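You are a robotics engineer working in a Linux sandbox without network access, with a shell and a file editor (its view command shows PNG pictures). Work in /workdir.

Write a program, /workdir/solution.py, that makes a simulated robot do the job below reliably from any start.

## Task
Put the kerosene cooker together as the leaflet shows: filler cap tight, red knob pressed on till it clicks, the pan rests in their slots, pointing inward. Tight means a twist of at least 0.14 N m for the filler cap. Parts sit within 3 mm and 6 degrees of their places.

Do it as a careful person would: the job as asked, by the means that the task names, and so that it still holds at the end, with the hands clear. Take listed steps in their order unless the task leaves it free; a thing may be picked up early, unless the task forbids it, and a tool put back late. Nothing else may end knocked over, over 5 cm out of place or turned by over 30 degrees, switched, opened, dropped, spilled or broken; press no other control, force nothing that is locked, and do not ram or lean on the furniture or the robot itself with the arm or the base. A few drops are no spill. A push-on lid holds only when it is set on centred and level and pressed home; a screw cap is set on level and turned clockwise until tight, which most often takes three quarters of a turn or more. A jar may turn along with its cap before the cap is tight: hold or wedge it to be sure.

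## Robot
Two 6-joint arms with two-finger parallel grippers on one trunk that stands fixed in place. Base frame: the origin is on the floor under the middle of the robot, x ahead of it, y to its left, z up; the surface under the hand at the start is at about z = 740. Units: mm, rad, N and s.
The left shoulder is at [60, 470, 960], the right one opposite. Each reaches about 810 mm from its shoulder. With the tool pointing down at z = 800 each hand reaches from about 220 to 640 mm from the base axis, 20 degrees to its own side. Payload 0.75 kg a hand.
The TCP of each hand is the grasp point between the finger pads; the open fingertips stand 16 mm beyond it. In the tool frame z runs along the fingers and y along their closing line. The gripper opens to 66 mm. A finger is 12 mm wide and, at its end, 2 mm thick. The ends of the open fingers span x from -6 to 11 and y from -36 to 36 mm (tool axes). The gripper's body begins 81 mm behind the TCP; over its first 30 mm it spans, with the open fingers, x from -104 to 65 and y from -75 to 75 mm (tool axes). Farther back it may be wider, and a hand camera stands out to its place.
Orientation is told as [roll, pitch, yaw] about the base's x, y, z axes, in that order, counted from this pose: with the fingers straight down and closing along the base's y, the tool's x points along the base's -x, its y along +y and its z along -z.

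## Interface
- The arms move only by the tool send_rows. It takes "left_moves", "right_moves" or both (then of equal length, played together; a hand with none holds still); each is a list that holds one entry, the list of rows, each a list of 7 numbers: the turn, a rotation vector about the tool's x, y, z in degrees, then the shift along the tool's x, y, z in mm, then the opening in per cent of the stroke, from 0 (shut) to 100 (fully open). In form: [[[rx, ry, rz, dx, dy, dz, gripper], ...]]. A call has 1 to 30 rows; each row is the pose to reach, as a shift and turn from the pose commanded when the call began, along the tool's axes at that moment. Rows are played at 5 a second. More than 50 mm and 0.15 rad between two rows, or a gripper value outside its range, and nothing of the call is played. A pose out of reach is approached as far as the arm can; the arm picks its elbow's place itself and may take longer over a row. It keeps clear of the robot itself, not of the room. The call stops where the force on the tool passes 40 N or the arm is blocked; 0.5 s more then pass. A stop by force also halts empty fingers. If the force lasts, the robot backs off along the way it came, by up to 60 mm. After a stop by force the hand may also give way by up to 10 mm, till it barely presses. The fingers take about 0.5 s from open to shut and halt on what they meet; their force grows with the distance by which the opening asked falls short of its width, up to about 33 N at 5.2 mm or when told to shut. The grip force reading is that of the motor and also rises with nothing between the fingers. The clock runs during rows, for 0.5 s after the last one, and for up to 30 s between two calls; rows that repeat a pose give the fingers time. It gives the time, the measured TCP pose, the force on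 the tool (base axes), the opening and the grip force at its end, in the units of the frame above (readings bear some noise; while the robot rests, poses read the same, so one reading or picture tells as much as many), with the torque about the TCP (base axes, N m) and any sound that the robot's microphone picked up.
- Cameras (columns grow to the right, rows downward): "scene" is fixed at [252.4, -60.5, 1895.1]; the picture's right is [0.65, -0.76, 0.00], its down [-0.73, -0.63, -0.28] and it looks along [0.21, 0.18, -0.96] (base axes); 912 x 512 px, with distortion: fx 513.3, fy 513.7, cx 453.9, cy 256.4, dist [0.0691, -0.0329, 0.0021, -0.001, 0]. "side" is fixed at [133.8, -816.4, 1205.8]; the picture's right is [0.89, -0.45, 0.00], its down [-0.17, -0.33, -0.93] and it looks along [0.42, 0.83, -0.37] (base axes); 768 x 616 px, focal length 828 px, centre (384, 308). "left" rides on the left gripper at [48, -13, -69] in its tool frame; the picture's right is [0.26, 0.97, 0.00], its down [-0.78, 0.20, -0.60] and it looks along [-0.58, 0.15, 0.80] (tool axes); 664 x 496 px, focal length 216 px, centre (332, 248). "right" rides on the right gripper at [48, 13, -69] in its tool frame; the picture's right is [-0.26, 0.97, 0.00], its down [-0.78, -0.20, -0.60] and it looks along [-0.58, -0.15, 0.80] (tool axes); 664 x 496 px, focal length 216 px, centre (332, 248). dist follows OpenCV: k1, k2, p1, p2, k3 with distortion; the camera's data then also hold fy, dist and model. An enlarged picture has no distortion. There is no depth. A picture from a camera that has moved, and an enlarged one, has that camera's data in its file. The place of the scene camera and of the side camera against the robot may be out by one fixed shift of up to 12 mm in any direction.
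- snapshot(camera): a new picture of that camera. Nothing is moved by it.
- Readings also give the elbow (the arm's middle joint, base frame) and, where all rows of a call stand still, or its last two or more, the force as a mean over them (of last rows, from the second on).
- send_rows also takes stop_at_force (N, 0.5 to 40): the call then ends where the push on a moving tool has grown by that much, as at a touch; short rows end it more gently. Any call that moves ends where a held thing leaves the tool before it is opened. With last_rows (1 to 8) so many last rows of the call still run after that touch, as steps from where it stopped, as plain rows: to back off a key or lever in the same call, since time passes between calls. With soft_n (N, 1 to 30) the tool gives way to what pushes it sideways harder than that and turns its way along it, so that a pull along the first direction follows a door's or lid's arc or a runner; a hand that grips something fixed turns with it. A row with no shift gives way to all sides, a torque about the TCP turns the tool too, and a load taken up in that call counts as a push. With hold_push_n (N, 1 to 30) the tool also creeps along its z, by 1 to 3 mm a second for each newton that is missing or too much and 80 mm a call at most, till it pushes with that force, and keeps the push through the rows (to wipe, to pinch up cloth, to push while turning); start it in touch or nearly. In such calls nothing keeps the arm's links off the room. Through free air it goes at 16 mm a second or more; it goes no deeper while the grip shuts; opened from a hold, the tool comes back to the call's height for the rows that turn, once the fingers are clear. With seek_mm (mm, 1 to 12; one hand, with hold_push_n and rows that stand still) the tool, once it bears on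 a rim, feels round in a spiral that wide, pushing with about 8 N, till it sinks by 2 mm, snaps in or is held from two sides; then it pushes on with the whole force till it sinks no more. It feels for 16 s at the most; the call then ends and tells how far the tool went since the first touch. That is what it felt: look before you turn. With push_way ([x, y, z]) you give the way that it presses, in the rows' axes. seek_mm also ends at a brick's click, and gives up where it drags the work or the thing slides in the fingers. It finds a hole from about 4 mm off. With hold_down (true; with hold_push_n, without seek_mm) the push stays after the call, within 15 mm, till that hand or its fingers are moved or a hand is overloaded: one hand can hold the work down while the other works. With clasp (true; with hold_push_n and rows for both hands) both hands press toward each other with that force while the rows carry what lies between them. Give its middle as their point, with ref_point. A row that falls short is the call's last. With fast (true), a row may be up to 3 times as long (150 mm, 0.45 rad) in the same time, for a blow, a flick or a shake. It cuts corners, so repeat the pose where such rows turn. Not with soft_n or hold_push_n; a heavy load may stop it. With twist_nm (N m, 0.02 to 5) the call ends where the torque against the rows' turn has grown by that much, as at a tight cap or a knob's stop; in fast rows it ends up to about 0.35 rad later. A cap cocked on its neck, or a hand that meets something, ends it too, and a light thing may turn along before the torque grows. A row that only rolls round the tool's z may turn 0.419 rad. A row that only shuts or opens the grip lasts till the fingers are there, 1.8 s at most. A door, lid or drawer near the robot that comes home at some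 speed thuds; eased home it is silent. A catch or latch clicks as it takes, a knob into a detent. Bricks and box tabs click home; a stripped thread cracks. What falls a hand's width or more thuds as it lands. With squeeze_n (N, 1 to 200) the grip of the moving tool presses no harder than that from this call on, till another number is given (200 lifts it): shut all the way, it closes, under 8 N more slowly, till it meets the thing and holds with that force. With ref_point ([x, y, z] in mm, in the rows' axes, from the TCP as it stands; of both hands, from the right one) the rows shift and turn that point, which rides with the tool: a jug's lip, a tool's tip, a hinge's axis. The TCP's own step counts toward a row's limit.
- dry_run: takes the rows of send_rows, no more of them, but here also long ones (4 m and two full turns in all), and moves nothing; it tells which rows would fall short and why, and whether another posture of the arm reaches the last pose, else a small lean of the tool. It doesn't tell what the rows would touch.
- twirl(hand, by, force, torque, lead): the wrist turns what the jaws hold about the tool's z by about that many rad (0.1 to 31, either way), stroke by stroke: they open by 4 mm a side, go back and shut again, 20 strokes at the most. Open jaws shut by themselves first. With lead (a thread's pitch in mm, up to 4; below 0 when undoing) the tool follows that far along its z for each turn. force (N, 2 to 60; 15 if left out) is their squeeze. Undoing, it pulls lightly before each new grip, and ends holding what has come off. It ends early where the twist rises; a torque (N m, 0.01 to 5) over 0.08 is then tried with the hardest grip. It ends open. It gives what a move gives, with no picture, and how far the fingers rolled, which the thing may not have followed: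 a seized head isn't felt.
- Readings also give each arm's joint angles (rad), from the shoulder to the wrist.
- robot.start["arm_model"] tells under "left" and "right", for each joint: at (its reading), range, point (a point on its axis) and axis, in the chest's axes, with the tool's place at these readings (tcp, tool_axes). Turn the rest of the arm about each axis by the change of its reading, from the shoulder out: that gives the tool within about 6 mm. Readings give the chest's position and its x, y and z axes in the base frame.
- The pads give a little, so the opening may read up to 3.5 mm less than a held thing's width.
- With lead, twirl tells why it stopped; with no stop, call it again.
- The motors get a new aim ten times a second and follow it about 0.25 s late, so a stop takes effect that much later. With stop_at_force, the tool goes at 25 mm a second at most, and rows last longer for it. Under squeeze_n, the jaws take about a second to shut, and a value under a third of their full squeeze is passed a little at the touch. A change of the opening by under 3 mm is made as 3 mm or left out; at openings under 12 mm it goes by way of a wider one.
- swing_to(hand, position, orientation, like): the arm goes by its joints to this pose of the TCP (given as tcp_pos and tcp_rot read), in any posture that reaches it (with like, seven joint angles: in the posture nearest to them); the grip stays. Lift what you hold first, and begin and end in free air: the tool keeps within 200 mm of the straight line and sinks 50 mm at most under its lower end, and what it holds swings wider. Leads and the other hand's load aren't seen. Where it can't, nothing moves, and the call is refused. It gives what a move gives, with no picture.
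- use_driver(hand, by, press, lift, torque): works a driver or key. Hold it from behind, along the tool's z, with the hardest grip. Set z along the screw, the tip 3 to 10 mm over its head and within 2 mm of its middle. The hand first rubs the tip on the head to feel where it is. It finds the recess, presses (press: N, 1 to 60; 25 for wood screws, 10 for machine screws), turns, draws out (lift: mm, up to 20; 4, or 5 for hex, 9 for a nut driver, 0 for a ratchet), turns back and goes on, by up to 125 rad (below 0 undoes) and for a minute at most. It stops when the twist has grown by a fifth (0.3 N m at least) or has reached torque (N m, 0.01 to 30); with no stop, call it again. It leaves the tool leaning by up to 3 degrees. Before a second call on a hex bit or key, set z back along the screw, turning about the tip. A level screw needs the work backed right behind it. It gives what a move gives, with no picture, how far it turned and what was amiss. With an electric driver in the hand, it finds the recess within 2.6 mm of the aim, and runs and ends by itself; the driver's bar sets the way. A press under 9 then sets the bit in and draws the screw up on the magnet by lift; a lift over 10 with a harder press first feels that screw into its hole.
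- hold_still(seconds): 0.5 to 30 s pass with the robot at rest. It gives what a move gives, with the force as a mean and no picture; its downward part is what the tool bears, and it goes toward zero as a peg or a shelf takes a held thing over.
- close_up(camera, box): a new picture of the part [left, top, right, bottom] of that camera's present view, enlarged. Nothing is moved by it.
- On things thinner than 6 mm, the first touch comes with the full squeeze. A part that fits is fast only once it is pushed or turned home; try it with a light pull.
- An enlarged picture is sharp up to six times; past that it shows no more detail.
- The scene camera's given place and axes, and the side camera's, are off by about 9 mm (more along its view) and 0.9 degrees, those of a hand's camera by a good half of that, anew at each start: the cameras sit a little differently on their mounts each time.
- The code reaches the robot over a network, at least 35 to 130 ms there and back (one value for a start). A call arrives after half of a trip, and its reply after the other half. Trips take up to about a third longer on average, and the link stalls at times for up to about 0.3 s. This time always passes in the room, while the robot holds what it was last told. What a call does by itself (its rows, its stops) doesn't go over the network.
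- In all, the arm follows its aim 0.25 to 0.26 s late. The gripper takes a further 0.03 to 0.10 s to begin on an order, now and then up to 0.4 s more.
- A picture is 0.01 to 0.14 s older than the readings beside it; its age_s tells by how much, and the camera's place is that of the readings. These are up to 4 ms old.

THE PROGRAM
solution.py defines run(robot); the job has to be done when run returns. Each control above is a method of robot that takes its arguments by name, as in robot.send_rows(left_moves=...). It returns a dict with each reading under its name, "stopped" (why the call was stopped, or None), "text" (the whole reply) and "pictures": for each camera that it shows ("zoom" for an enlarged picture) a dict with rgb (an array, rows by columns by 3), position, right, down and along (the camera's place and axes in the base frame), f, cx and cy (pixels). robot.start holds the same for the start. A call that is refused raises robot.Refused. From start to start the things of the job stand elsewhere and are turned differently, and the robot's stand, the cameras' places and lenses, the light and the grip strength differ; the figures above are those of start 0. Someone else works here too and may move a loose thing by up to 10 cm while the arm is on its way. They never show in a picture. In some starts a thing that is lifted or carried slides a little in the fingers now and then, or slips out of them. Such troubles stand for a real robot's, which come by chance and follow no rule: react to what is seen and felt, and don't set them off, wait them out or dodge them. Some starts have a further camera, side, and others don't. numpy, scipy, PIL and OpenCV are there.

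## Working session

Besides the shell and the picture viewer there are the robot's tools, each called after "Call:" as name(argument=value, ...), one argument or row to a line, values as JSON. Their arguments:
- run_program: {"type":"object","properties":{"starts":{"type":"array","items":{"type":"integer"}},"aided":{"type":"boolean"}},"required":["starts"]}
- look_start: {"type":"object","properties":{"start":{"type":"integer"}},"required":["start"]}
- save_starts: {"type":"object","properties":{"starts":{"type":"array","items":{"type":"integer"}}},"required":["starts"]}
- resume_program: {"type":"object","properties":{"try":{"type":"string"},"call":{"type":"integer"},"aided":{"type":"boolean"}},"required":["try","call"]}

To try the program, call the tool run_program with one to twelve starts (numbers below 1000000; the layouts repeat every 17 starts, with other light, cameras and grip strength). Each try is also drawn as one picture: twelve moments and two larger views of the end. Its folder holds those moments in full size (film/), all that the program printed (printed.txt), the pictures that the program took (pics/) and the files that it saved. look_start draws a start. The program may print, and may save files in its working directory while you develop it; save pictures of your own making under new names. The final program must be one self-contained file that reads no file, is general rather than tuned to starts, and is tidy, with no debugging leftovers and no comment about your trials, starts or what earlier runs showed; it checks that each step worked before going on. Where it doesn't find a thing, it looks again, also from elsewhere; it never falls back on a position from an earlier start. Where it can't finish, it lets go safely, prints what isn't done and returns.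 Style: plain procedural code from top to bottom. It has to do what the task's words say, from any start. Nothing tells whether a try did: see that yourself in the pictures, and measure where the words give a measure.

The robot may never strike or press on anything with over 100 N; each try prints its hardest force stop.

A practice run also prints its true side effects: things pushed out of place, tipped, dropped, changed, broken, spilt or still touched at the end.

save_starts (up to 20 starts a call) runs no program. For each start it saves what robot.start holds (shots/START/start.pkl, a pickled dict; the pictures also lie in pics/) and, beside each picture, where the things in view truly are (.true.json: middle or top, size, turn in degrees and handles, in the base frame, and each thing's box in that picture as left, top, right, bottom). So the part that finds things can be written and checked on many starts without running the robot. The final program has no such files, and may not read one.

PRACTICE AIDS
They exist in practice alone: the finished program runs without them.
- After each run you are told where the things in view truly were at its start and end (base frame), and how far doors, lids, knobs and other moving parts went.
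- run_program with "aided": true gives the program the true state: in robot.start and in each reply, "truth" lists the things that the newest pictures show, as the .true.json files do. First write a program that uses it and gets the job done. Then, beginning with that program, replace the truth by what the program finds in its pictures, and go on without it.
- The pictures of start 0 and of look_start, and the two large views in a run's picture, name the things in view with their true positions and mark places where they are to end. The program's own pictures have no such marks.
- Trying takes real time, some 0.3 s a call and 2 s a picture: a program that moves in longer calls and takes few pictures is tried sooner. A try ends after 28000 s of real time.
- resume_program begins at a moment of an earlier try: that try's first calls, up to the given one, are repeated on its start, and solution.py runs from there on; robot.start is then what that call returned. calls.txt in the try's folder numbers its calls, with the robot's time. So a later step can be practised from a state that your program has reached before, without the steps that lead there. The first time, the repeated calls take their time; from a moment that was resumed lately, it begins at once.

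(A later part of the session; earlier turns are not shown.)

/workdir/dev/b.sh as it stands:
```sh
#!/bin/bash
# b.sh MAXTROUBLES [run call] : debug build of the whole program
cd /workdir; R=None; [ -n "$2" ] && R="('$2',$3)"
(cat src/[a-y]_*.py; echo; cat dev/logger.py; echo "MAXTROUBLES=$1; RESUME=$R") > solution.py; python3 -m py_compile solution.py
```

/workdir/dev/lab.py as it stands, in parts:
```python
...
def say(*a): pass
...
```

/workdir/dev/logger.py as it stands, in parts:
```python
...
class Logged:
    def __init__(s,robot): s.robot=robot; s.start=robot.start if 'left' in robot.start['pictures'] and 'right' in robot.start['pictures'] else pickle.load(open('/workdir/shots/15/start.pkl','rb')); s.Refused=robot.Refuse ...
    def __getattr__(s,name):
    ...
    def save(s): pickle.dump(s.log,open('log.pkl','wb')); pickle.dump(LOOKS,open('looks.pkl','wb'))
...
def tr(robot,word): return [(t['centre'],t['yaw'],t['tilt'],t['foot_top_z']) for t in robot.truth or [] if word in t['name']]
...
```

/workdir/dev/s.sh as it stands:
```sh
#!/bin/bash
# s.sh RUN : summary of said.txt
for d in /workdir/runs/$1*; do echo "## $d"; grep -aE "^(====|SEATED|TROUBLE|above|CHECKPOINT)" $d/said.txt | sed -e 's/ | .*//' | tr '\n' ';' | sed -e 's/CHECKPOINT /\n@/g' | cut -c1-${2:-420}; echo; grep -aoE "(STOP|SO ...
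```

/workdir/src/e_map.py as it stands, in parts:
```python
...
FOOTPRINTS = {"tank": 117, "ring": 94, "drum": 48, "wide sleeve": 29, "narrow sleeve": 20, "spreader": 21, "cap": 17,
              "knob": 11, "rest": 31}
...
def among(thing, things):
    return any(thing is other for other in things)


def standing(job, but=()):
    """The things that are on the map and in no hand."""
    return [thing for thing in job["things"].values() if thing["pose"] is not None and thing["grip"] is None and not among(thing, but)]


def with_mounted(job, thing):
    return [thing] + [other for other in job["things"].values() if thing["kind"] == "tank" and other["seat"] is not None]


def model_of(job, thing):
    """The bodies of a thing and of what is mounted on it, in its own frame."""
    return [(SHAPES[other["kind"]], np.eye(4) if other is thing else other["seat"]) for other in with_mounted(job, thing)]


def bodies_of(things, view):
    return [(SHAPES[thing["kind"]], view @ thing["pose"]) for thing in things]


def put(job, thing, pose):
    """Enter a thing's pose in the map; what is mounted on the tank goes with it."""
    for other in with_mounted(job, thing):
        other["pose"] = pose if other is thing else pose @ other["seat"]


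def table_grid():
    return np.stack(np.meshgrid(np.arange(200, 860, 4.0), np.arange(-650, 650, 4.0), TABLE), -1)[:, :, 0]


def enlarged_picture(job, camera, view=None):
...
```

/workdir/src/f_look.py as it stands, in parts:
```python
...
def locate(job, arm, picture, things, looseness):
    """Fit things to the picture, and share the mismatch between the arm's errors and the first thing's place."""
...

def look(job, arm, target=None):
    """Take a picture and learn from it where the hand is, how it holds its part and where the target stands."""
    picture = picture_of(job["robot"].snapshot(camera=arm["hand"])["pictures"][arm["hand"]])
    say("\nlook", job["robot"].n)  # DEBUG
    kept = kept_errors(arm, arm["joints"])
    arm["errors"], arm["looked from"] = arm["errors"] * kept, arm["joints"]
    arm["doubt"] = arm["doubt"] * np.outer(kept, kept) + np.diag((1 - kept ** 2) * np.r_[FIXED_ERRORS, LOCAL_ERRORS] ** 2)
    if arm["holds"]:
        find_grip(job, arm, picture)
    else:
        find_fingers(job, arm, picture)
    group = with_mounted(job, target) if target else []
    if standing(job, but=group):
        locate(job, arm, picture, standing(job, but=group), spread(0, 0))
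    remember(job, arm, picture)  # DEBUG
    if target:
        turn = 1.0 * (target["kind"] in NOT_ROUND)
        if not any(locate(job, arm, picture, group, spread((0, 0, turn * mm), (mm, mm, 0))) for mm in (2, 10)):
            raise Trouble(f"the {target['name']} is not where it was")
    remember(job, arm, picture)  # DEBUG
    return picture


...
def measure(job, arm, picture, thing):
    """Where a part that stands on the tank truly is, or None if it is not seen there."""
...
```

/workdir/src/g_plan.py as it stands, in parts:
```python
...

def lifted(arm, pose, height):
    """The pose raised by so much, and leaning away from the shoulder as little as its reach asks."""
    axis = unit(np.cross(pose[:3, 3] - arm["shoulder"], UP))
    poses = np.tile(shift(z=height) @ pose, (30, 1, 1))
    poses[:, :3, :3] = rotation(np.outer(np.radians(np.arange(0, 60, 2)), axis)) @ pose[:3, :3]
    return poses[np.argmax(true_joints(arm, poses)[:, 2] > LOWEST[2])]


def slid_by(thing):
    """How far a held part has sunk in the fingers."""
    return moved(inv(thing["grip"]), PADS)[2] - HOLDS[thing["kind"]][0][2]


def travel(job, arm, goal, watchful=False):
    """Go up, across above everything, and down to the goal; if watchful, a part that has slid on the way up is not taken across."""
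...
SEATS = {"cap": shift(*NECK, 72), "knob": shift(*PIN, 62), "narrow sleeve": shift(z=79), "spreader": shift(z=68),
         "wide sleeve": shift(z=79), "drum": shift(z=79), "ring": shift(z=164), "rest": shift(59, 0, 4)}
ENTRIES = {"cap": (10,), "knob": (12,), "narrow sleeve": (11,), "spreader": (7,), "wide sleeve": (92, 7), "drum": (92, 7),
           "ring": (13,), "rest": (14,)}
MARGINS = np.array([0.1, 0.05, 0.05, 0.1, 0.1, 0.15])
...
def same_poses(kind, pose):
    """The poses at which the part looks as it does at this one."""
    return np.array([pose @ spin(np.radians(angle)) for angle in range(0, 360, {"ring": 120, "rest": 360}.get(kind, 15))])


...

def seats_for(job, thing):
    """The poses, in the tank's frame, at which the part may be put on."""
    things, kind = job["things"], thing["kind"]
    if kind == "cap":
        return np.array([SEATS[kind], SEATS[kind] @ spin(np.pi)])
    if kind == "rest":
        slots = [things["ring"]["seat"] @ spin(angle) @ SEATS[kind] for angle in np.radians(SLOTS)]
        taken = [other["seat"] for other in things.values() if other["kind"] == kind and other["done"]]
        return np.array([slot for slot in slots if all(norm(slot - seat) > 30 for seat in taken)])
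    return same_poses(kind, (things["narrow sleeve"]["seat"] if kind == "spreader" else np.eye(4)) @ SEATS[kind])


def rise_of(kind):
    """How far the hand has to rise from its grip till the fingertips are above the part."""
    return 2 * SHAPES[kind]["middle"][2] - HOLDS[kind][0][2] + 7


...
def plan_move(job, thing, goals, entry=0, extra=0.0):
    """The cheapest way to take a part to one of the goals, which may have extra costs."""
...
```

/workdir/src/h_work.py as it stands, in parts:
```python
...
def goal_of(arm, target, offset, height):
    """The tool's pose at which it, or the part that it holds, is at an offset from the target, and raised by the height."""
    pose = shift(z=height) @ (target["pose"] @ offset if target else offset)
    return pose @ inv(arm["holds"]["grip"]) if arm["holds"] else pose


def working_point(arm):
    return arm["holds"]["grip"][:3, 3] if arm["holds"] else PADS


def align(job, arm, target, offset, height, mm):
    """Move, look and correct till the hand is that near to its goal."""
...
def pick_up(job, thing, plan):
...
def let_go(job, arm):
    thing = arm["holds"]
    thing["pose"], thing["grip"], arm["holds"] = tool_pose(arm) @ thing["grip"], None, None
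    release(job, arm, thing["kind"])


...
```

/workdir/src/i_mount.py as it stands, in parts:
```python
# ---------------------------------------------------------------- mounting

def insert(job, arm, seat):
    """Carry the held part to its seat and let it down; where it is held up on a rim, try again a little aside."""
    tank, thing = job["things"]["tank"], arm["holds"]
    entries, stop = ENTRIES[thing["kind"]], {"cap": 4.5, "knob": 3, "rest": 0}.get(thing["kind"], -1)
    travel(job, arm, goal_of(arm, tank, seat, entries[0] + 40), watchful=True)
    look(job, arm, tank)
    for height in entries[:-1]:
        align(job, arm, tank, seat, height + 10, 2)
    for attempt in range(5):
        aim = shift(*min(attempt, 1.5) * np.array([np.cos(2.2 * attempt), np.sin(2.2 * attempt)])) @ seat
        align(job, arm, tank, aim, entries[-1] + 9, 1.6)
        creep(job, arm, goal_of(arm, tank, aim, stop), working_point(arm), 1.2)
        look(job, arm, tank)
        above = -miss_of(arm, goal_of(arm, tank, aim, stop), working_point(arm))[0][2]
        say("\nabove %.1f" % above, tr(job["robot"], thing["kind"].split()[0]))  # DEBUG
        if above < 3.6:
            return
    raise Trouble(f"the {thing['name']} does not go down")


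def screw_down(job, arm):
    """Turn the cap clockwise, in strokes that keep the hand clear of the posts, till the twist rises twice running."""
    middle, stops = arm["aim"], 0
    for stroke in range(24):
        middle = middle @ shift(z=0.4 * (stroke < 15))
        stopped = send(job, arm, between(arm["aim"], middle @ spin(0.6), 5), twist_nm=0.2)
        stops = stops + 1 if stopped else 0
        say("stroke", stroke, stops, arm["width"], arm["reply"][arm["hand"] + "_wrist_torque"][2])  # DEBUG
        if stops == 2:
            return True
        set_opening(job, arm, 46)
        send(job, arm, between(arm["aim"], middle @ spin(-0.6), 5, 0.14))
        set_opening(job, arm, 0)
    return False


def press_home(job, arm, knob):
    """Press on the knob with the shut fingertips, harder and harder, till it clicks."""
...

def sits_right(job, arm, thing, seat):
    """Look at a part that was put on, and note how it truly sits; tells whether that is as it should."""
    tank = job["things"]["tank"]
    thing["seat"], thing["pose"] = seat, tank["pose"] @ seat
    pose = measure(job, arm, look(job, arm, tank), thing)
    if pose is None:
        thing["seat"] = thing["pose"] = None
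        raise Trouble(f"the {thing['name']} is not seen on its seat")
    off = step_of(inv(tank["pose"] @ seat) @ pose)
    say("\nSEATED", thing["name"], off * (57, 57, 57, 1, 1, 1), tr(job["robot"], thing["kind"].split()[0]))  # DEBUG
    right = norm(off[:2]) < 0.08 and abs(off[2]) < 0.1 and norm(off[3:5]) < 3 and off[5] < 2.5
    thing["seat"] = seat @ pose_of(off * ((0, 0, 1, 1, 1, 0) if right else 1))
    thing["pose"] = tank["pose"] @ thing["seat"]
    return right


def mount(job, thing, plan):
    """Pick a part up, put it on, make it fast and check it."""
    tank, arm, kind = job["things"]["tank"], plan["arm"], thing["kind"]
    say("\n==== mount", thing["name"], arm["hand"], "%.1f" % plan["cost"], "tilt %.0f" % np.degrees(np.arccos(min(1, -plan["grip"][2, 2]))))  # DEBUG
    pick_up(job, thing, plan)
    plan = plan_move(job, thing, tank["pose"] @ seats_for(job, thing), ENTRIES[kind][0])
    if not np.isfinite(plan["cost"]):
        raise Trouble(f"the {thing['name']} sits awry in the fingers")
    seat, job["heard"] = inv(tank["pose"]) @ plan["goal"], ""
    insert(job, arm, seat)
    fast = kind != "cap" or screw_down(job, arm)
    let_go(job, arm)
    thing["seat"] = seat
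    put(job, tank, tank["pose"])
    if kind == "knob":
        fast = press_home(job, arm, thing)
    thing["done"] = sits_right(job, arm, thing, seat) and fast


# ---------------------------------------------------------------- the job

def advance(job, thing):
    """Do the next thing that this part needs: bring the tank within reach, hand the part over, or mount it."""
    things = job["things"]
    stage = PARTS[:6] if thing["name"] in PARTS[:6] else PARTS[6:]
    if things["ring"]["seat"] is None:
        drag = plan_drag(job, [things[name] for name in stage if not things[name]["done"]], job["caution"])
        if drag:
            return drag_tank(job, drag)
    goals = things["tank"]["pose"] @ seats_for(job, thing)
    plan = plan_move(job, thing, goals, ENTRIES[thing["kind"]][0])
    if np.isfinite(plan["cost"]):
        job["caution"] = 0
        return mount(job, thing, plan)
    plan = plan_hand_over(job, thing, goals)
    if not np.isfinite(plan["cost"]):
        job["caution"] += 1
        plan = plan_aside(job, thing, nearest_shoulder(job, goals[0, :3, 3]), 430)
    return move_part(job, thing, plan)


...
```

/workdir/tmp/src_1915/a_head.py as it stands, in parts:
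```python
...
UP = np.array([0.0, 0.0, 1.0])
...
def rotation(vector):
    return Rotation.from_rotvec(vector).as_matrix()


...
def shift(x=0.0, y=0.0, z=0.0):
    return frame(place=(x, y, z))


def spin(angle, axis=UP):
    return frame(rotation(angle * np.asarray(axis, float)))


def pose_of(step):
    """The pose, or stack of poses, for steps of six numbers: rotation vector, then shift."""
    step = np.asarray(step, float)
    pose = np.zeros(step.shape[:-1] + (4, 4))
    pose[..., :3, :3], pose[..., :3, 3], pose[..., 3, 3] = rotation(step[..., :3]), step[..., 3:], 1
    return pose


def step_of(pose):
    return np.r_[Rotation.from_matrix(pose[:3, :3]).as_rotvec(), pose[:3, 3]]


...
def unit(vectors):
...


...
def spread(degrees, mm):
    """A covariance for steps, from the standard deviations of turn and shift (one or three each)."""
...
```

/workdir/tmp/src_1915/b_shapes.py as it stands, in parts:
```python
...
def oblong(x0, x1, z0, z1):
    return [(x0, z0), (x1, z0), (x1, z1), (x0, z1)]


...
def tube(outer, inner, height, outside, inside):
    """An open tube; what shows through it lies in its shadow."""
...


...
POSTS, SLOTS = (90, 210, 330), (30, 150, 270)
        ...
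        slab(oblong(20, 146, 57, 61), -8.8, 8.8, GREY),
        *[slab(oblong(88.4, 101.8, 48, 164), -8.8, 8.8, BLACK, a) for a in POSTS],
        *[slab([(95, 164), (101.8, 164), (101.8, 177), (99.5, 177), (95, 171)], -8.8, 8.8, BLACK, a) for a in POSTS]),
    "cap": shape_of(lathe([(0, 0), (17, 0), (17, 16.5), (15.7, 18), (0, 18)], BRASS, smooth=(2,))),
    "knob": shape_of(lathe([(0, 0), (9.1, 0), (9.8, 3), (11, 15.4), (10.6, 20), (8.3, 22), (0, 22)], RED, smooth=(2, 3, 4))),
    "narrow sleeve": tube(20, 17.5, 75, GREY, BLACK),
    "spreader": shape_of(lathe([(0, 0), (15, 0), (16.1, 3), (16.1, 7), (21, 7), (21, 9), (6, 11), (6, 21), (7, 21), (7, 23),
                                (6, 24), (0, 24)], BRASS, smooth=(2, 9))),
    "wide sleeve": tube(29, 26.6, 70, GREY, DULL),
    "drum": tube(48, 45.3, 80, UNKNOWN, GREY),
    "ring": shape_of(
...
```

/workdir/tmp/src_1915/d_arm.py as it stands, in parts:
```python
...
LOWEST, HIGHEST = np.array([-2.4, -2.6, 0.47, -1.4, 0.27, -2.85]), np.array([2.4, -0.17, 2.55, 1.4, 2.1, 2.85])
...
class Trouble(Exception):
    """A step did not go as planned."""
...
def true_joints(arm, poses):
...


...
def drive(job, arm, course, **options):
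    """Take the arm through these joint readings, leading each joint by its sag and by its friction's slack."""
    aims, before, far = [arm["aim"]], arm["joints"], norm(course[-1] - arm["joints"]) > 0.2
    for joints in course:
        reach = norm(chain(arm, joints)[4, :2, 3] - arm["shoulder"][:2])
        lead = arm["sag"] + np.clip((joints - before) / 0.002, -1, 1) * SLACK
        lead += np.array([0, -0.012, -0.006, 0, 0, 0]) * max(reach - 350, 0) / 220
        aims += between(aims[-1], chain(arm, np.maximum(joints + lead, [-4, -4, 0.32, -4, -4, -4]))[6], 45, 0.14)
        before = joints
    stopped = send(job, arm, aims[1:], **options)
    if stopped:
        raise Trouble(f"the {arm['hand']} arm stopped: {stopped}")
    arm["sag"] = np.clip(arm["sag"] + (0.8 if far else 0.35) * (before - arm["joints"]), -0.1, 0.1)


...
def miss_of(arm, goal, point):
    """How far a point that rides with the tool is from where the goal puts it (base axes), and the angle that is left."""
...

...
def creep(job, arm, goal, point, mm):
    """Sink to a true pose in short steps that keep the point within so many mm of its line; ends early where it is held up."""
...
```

View /workdir/tmp/m.png

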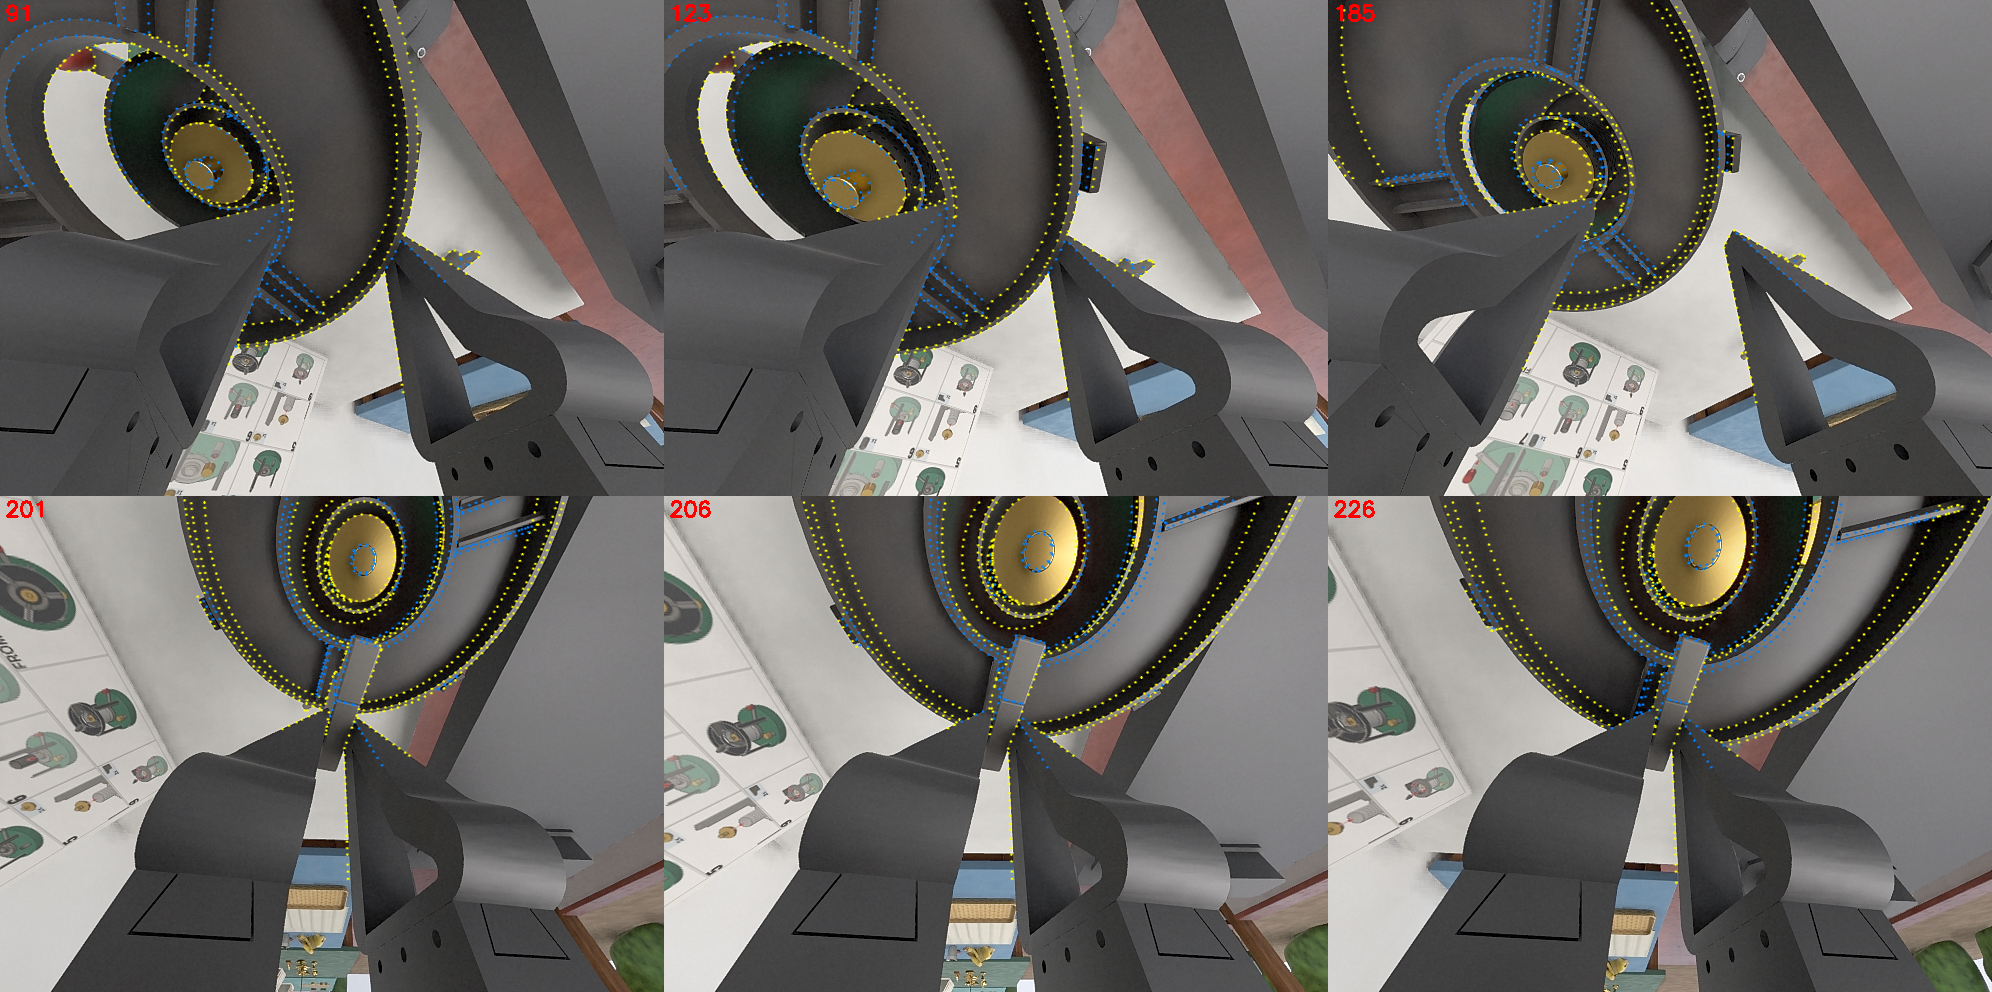

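```bash
cd /workdir; cat > dev/ed.py <<'E'
def ed(f,*pairs):
    p='/workdir/src/'+f; s=open(p).read()
    for a,b in zip(pairs[::2],pairs[1::2]):
        assert s.count(a)==1,(f,s.count(a),a); s=s.replace(a,b)
    open(p,'w').write(s)
def swap(f,start,end,new):
    p='/workdir/src/'+f; s=open(p).read(); a=s.index(start); b=s.index(end,a+1) if end else len(s)
    open(p,'w').write(s[:a]+new+s[b:])
E
python3 - <<'E'
exec(open('/workdir/dev/ed.py').read())
ed('b_shapes.py','tube(20, 17.5, 75,','tube(20, 17.5, 73.5,','tube(29, 26.6, 70,','tube(29, 26.6, 68.7,','tube(48, 45.3, 80,','tube(48, 45.3, 79.4,',
   'oblong(88.4, 101.8, 48, 164)','oblong(88.4, 101.8, 48, 165)','[(95, 164), (101.8, 164),','[(95, 165), (101.8, 165),')
ed('d_arm.py','np.maximum(joints + lead, [-4, -4, 0.32, -4, -4, -4])','np.clip(joints + lead, LOWEST - 0.15, HIGHEST + 0.08)')
swap('e_map.py','def with_mounted','def model_of','''def with_mounted(job, thing):
    """A thing and what it bears: the tank all that is mounted, the ring its rests."""
    return [thing] + [other for other in job["things"].values()
                      if other["seat"] is not None and (thing["kind"] == "tank" or bearer_of(job, other) is thing)]


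def bearer_of(job, thing):
    return job["things"]["ring" if thing["kind"] == "rest" else "tank"]


''')
swap('e_map.py','def put(','def table_grid','''def put(job, thing, pose):
    """Enter a thing's pose in the map; what it bears goes with it."""
    tank, change = job["things"]["tank"], None if thing["pose"] is None else pose @ inv(thing["pose"])
    for other in with_mounted(job, thing):
        other["pose"] = pose if other is thing else pose @ other["seat"] if thing is tank else change @ other["pose"]
        if other["seat"] is not None:
            other["seat"] = inv(tank["pose"]) @ other["pose"]


''')
swap('f_look.py','def look(','    picture = picture_of','''def look(job, arm, target=None, doubtful=()):
    """Take a picture and learn from it where the hand is, how it holds its part and where the target stands."""
''')
ed('f_look.py','''    group = with_mounted(job, target) if target else []
    if standing(job, but=group):
        locate(job, arm, picture, standing(job, but=group), spread(0, 0))
''','''    group = [thing for thing in with_mounted(job, target) if not among(thing, doubtful)] if target else []
    landmarks = standing(job, but=[*group, *doubtful])
    if landmarks:
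        locate(job, arm, picture, landmarks, spread(0, 0))
''')
swap('g_plan.py','def lifted','def slid_by','''def lifted(arm, pose, height):
    """The pose raised by so much, and leaning toward the shoulder or away from it as little as the joints ask."""
    axis, leans = unit(np.cross(pose[:3, 3] - arm["shoulder"], UP)), np.radians(np.arange(-60, 61, 2))
    poses = np.tile(shift(z=height) @ pose, (len(leans), 1, 1))
    poses[:, :3, :3] = rotation(np.outer(leans, axis)) @ pose[:3, :3]
    joints = true_joints(arm, poses)
    return poses[np.argmin(abs(joints - np.clip(joints, LOWEST, HIGHEST))[:, 1:5].sum(1) + 0.05 * abs(leans))]


''')
ed('g_plan.py','"ring": shift(z=164)','"ring": shift(z=165)','"ring": (13,)','"ring": (12,)')
swap('g_plan.py','def seats_for','def rise_of','''def seats_for(job, thing):
    """The poses at which the part may be put on."""
    things, kind, base = job["things"], thing["kind"], bearer_of(job, thing)["pose"]
    if kind == "cap":
        return base @ np.array([SEATS[kind], SEATS[kind] @ spin(np.pi)])
    if kind == "rest":
        slots = [base @ spin(angle) @ SEATS[kind] for angle in np.radians(SLOTS)]
        taken = [other["pose"] for other in things.values() if other["kind"] == kind and other["done"]]
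        return np.array([slot for slot in slots if all(norm(slot - pose) > 30 for pose in taken)])
    return same_poses(kind, (things["narrow sleeve"]["pose"] if kind == "spreader" else base) @ SEATS[kind])


''')
swap('i_mount.py','def insert','def screw_down','''def insert(job, arm, bearer, seat):
    """Carry the held part to its seat and let it down; where it is held up on a rim, try again a little aside."""
    thing = arm["holds"]
    entries, (stop, drop) = ENTRIES[thing["kind"]], LAST_WAY.get(thing["kind"], (-1, 3.6))
    travel(job, arm, goal_of(arm, bearer, seat, entries[0] + 40), watchful=True)
    look(job, arm, bearer)
    for height in entries[:-1]:
        align(job, arm, bearer, seat, height + 10, 2)
    for attempt in range(5):
        aim = shift(*min(attempt, 1.5) * np.array([np.cos(2.2 * attempt), np.sin(2.2 * attempt)])) @ seat
        align(job, arm, bearer, aim, entries[-1] + 9, 1.6)
        creep(job, arm, goal_of(arm, bearer, aim, stop), working_point(arm), 1.2)
        look(job, arm, bearer)
        above = -miss_of(arm, goal_of(arm, bearer, aim, stop), working_point(arm))[0][2]
        say("\\nabove %.1f" % above, tr(job["robot"], thing["kind"].split()[0]) * (above > 3.6))  # DEBUG
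        if above < drop:
            return
    raise Trouble(f"the {thing['name']} does not go down")


''')
ed('i_mount.py','''- mounting

''','''- mounting
# For some kinds: the height above the seat to which the hand takes the part, and how much higher it may be let go.

LAST_WAY = {"cap": (4.5, 3.6), "knob": (3, 3.6), "ring": (0, 7), "rest": (0, 3.6)}


''')
swap('i_mount.py','def sits_right','# ---------------------------------------------------------------- the job','''def sits_right(job, arm, thing, seat):
    """Look at a part that was put on, and note how it truly sits; tells whether that is as it should."""
    bearer = bearer_of(job, thing)
    picture = look(job, arm, bearer, doubtful=with_mounted(job, thing))
    put(job, thing, bearer["pose"] @ seat)
    pose = measure(job, arm, picture, thing)
    if pose is None:
        thing["seat"] = thing["pose"] = None
        raise Trouble(f"the {thing['name']} is not seen on its seat")
    off = step_of(inv(thing["pose"]) @ pose)
    say("\\nSEATED", thing["name"], off * (57, 57, 57, 1, 1, 1))  # DEBUG
    right = norm(off[:2]) < min(2.3 / FOOTPRINTS[thing["kind"]], 0.08) and abs(off[2]) < 0.09 and norm(off[3:5]) < 3 and off[5] < 2.5
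    put(job, thing, thing["pose"] @ pose_of(off * ((0, 0, 1, 1, 1, 0) if right else 1)))
    return right


def mount(job, thing, plan):
    """Pick a part up, put it on, make it fast and check it."""
    bearer, arm, kind = bearer_of(job, thing), plan["arm"], thing["kind"]
    say("\\n==== mount", thing["name"], arm["hand"], "%.1f" % plan["cost"], "tilt %.0f" % np.degrees(np.arccos(min(1, -plan["grip"][2, 2]))))  # DEBUG
    pick_up(job, thing, plan)
    plan = plan_move(job, thing, seats_for(job, thing), ENTRIES[kind][0])
    if not np.isfinite(plan["cost"]):
        raise Trouble(f"the {thing['name']} sits awry in the fingers")
    seat, job["heard"] = inv(bearer["pose"]) @ plan["goal"], ""
    insert(job, arm, bearer, seat)
    fast = kind != "cap" or screw_down(job, arm)
    let_go(job, arm)
    thing["pose"] = bearer["pose"] @ seat
    thing["seat"] = inv(job["things"]["tank"]["pose"]) @ thing["pose"]
    if kind == "knob":
        fast = press_home(job, arm, thing)
    thing["done"] = sits_right(job, arm, thing, seat) and fast


''')
ed('i_mount.py','goals = things["tank"]["pose"] @ seats_for(job, thing)','goals = seats_for(job, thing)')
E
grep -n "seats_for" tmp/simplan.py tmp/why.py; dev/b.sh 4
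```

```text
tmp/simplan.py:25:            goals=tank['pose']@seats_for(job,th); pl=plan_move(job,th,goals,ENTRIES[th['kind']][0])
```

Call:
run_program(
  starts=[0,1,2,3],
  aided=true,
)

```text
start 0: the program crashed; ended at 398 s after 300 calls; force stops 0; side effects: stove cap is still touched; picture: runs/028_start0/film.png
truly, at the start (base frame, mm): kerosene cooker tank middle [543.0, 134.0, 829.0], turned -13.0 degrees; narrow flame sleeve middle [411.0, -340.0, 777.0], turned -26.0 degrees; flame spreader middle [727.0, -225.0, 752.0], turned -47.0 degrees; wide flame sleeve middle [490.0, -57.0, 775.0], turned -86.0 degrees; heat drum middle [643.0, -96.0, 780.0], turned -105.0 degrees; cooker top ring middle [567.0, 431.0, 749.0], turned 104.0 degrees; pan rest middle [377.0, 454.0, 757.0], turned 131.0 degrees; pan rest middle [330.0, 83.0, 757.0], turned -164.0 degrees; pan rest middle [308.0, 182.0, 757.0], turned -25.0 degrees; filler cap middle [596.0, -240.0, 749.0], turned -21.0 degrees; wick lever knob middle [386.0, -156.0, 751.0], turned -19.0 degrees
truly, at the end (base frame, mm): kerosene cooker tank middle [363.0, -7.0, 828.0], turned -56.0 degrees; narrow flame sleeve middle [411.0, -340.0, 777.0], turned -26.0 degrees; flame spreader middle [727.0, -225.0, 752.0], turned -47.0 degrees; wide flame sleeve middle [470.0, -475.0, 775.0], turned -131.0 degrees; heat drum middle [643.0, -96.0, 780.0], turned -105.0 degrees; cooker top ring middle [567.0, 431.0, 749.0], turned 104.0 degrees; pan rest middle [377.0, 454.0, 757.0], turned 131.0 degrees; pan rest middle [319.0, 346.0, 757.0], turned -30.0 degrees; pan rest middle [436.0, -230.0, 757.0], turned 29.0 degrees; filler cap middle [282.0, -43.0, 827.0], turned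 75.0 degrees; wick lever knob middle [386.0, -156.0, 751.0], turned -19.0 degrees
Traceback (most recent call last):
  File "solution.py", line 1583, in run
    advance(job, thing)
    ~~~~~~~^^^^^^^^^^^^
  File "solution.py", line 1538, in advance
    return mount(job, thing, plan)
  File "solution.py", line 1514, in mount
    insert(job, arm, bearer, seat)
    ~~~~~~^^^^^^^^^^^^^^^^^^^^^^^^
  File "solution.py", line 1450, in insert
    say("\nabove %.1f" % above, tr(job["robot"], thing["kind"].split()[0]) * (above > 3.6))  # DEBUG
                                ~~~~~~~~~~~~~~~~~~~~~~~~~~~~~~~~~~~~~~~~~~~^~~~~~~~~~~~~~~
TypeError: can't multiply sequence by non-int of type 'numpy.bool'

start 1: the program crashed; ended at 107 s after 88 calls; force stops 0; side effects: stove cap is still touched; picture: runs/028_start1/film.png
truly, at the start (base frame, mm): kerosene cooker tank middle [419.0, -10.0, 829.0], turned 180.0 degrees; narrow flame sleeve middle [428.0, -298.0, 777.0], turned 51.0 degrees; flame spreader middle [534.0, -333.0, 752.0], turned -63.0 degrees; wide flame sleeve middle [645.0, -157.0, 775.0], turned 174.0 degrees; heat drum middle [689.0, -344.0, 780.0], turned 98.0 degrees; cooker top ring middle [537.0, 225.0, 749.0], turned -89.0 degrees; pan rest middle [349.0, 207.0, 757.0], turned -50.0 degrees; pan rest middle [433.0, 407.0, 757.0], turned -140.0 degrees; pan rest middle [399.0, 295.0, 757.0], turned 121.0 degrees; filler cap middle [489.0, -214.0, 749.0], turned 28.0 degrees; wick lever knob middle [350.0, -221.0, 751.0], turned -79.0 degrees
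truly, at the end (base frame, mm): kerosene cooker tank middle [389.0, -78.0, 829.0], turned -141.0 degrees; narrow flame sleeve middle [428.0, -298.0, 777.0], turned 51.0 degrees; flame spreader middle [534.0, -333.0, 752.0], turned -63.0 degrees; wide flame sleeve middle [645.0, -157.0, 775.0], turned 174.0 degrees; heat drum middle [689.0, -344.0, 780.0], turned 98.0 degrees; cooker top ring middle [537.0, 225.0, 749.0], turned -89.0 degrees; pan rest middle [349.0, 207.0, 757.0], turned -50.0 degrees; pan rest middle [433.0, 407.0, 757.0], turned -140.0 degrees; pan rest middle [399.0, 295.0, 757.0], turned 121.0 degrees; filler cap middle [345.0, 0.0, 827.0], turned 96.0 degrees; wick lever knob middle [350.0, -221.0, 751.0], turned -79.0 degrees
Traceback (most recent call last):
  File "solution.py", line 1583, in run
    advance(job, thing)
    ~~~~~~~^^^^^^^^^^^^
  File "solution.py", line 1538, in advance
    return mount(job, thing, plan)
  File "solution.py", line 1514, in mount
    insert(job, arm, bearer, seat)
    ~~~~~~^^^^^^^^^^^^^^^^^^^^^^^^
  File "solution.py", line 1450, in insert
    say("\nabove %.1f" % above, tr(job["robot"], thing["kind"].split()[0]) * (above > 3.6))  # DEBUG
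                                ~~~~~~~~~~~~~~~~~~~~~~~~~~~~~~~~~~~~~~~~~~~^~~~~~~~~~~~~~~
TypeError: can't multiply sequence by non-int of type 'numpy.bool'

start 2: the program crashed; ended at 82 s after 68 calls; force stops 0; side effects: stove cap is still touched; picture: runs/028_start2/film.png
truly, at the start (base frame, mm): kerosene cooker tank middle [589.0, -80.0, 829.0], turned -99.0 degrees; narrow flame sleeve middle [358.0, -175.0, 777.0], turned -80.0 degrees; flame spreader middle [534.0, -314.0, 752.0], turned -152.0 degrees; wide flame sleeve middle [589.0, -397.0, 775.0], turned -160.0 degrees; heat drum middle [658.0, -515.0, 780.0], turned -156.0 degrees; cooker top ring middle [588.0, 298.0, 749.0], turned 88.0 degrees; pan rest middle [456.0, 108.0, 757.0], turned 138.0 degrees; pan rest middle [376.0, 206.0, 757.0], turned 101.0 degrees; pan rest middle [435.0, 282.0, 757.0], turned 99.0 degrees; filler cap middle [360.0, -277.0, 749.0], turned 148.0 degrees; wick lever knob middle [645.0, -298.0, 751.0], turned 44.0 degrees
truly, at the end (base frame, mm): kerosene cooker tank middle [517.0, -143.0, 829.0], turned -108.0 degrees; narrow flame sleeve middle [358.0, -175.0, 777.0], turned -80.0 degrees; flame spreader middle [534.0, -314.0, 752.0], turned -152.0 degrees; wide flame sleeve middle [589.0, -397.0, 775.0], turned -160.0 degrees; heat drum middle [658.0, -515.0, 780.0], turned -156.0 degrees; cooker top ring middle [588.0, 298.0, 749.0], turned 88.0 degrees; pan rest middle [456.0, 108.0, 757.0], turned 138.0 degrees; pan rest middle [376.0, 206.0, 757.0], turned 101.0 degrees; pan rest middle [435.0, 282.0, 757.0], turned 99.0 degrees; filler cap middle [438.0, -101.0, 827.0], turned 124.0 degrees; wick lever knob middle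 [645.0, -298.0, 751.0], turned 44.0 degrees
Traceback (most recent call last):
  File "solution.py", line 1583, in run
    advance(job, thing)
    ~~~~~~~^^^^^^^^^^^^
  File "solution.py", line 1538, in advance
    return mount(job, thing, plan)
  File "solution.py", line 1514, in mount
    insert(job, arm, bearer, seat)
    ~~~~~~^^^^^^^^^^^^^^^^^^^^^^^^
  File "solution.py", line 1450, in insert
    say("\nabove %.1f" % above, tr(job["robot"], thing["kind"].split()[0]) * (above > 3.6))  # DEBUG
                                ~~~~~~~~~~~~~~~~~~~~~~~~~~~~~~~~~~~~~~~~~~~^~~~~~~~~~~~~~~
TypeError: can't multiply sequence by non-int of type 'numpy.bool'

start 3: the program crashed; ended at 120 s after 98 calls; force stops 0; side effects: stove cap is still touched; picture: runs/028_start3/film.png
truly, at the start (base frame, mm): kerosene cooker tank middle [485.0, -58.0, 829.0], turned -79.0 degrees; narrow flame sleeve middle [354.0, -252.0, 777.0], turned -172.0 degrees; flame spreader middle [371.0, -374.0, 752.0], turned 170.0 degrees; wide flame sleeve middle [475.0, -436.0, 775.0], turned 162.0 degrees; heat drum middle [495.0, -310.0, 780.0], turned 77.0 degrees; cooker top ring middle [595.0, 270.0, 749.0], turned -91.0 degrees; pan rest middle [298.0, 170.0, 757.0], turned -120.0 degrees; pan rest middle [397.0, 246.0, 757.0], turned -91.0 degrees; pan rest middle [469.0, 213.0, 757.0], turned -91.0 degrees; filler cap middle [666.0, -364.0, 749.0], turned -85.0 degrees; wick lever knob middle [657.0, -172.0, 751.0], turned 86.0 degrees
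truly, at the end (base frame, mm): kerosene cooker tank middle [450.0, -108.0, 829.0], turned -83.0 degrees; narrow flame sleeve middle [354.0, -252.0, 777.0], turned -172.0 degrees; flame spreader middle [371.0, -374.0, 752.0], turned 170.0 degrees; wide flame sleeve middle [475.0, -436.0, 775.0], turned 162.0 degrees; heat drum middle [495.0, -310.0, 780.0], turned 77.0 degrees; cooker top ring middle [595.0, 270.0, 749.0], turned -91.0 degrees; pan rest middle [298.0, 170.0, 757.0], turned -120.0 degrees; pan rest middle [397.0, 246.0, 757.0], turned -91.0 degrees; pan rest middle [469.0, 213.0, 757.0], turned -91.0 degrees; filler cap middle [361.0, -103.0, 827.0], turned -4.0 degrees; wick lever knob middle [657.0, -172.0, 751.0], turned 86.0 degrees
Traceback (most recent call last):
  File "solution.py", line 1583, in run
    advance(job, thing)
    ~~~~~~~^^^^^^^^^^^^
  File "solution.py", line 1538, in advance
    return mount(job, thing, plan)
  File "solution.py", line 1514, in mount
    insert(job, arm, bearer, seat)
    ~~~~~~^^^^^^^^^^^^^^^^^^^^^^^^
  File "solution.py", line 1450, in insert
    say("\nabove %.1f" % above, tr(job["robot"], thing["kind"].split()[0]) * (above > 3.6))  # DEBUG
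                                ~~~~~~~~~~~~~~~~~~~~~~~~~~~~~~~~~~~~~~~~~~~^~~~~~~~~~~~~~~
TypeError: can't multiply sequence by non-int of type 'numpy.bool'
```

```bash
cd /workdir; dev/s.sh 028 330; for d in runs/028*; do grep -ao "slid [0-9.-]*" $d/said.txt | cut -c6- | tr '\n' ' '; tail -1 $d/printed.txt; done
```

```text
## /workdir/runs/028_start0

@10;==== move rest 1 left [320.   6.];==== move rest 2 left [320. 342.];==== drag left (-117+109j) [414.5 191.7];
@98;==== move rest 1 right [320. -42.];==== drag left (-67-20j) [380.4 152.7];
@163;==== move wide sleeve right [ 480. -474.];==== move rest 1 right [ 440. -234.];==== drag right (8-160j) [381.7  -3.5];
@267;==== mount cap right 3.2 tilt 0;


## /workdir/runs/028_start1

@11;==== drag right (60-36j) [469.4 -44.8];
@40;==== drag right (-58-39j) [396.2 -65.4];
@60;==== mount cap right 3.1 tilt 0;


## /workdir/runs/028_start2

@13;==== drag right (-86-51j) [ 505.1 -131.4];
@35;==== mount cap right 2.1 tilt 0;


## /workdir/runs/028_start3

@9;==== drag right (-44-55j) [448.4 -82.4];
@30;==== move cap right [ 600. -522.];
@65;==== mount cap right 2.1 tilt 0;


1.0 0.9 TypeError: can't multiply sequence by non-int of type 'numpy.bool'
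-0.1 0.0 TypeError: can't multiply sequence by non-int of type 'numpy.bool'
0.7 0.7 TypeError: can't multiply sequence by non-int of type 'numpy.bool'
-0.9 -0.9 TypeError: can't multiply sequence by non-int of type 'numpy.bool'
```

```bash
cd /workdir; python3 - <<'E'
exec(open('/workdir/dev/ed.py').read())
ed('i_mount.py','* (above > 3.6))','* int(above > 3.6))')
E
cat >> dev/logger.py <<'E'
_run=run
def run(robot):
    try: _run(robot)
    except Exception:
        say('\nTROUBLE CRASH',traceback.format_exc()[-300:].replace('\n',' ')); print(traceback.format_exc()); ROBOT[0].save()
ROBOT=[]
E
sed -i 's/s.tag=None; s.n=0/s.tag=None; s.n=0; ROBOT.append(s)/' dev/logger.py; sed -i "s/goals=tank\['pose'\]@seats_for/goals=seats_for/" tmp/simplan.py
dev/b.sh 4
```

```text
(no output)
```

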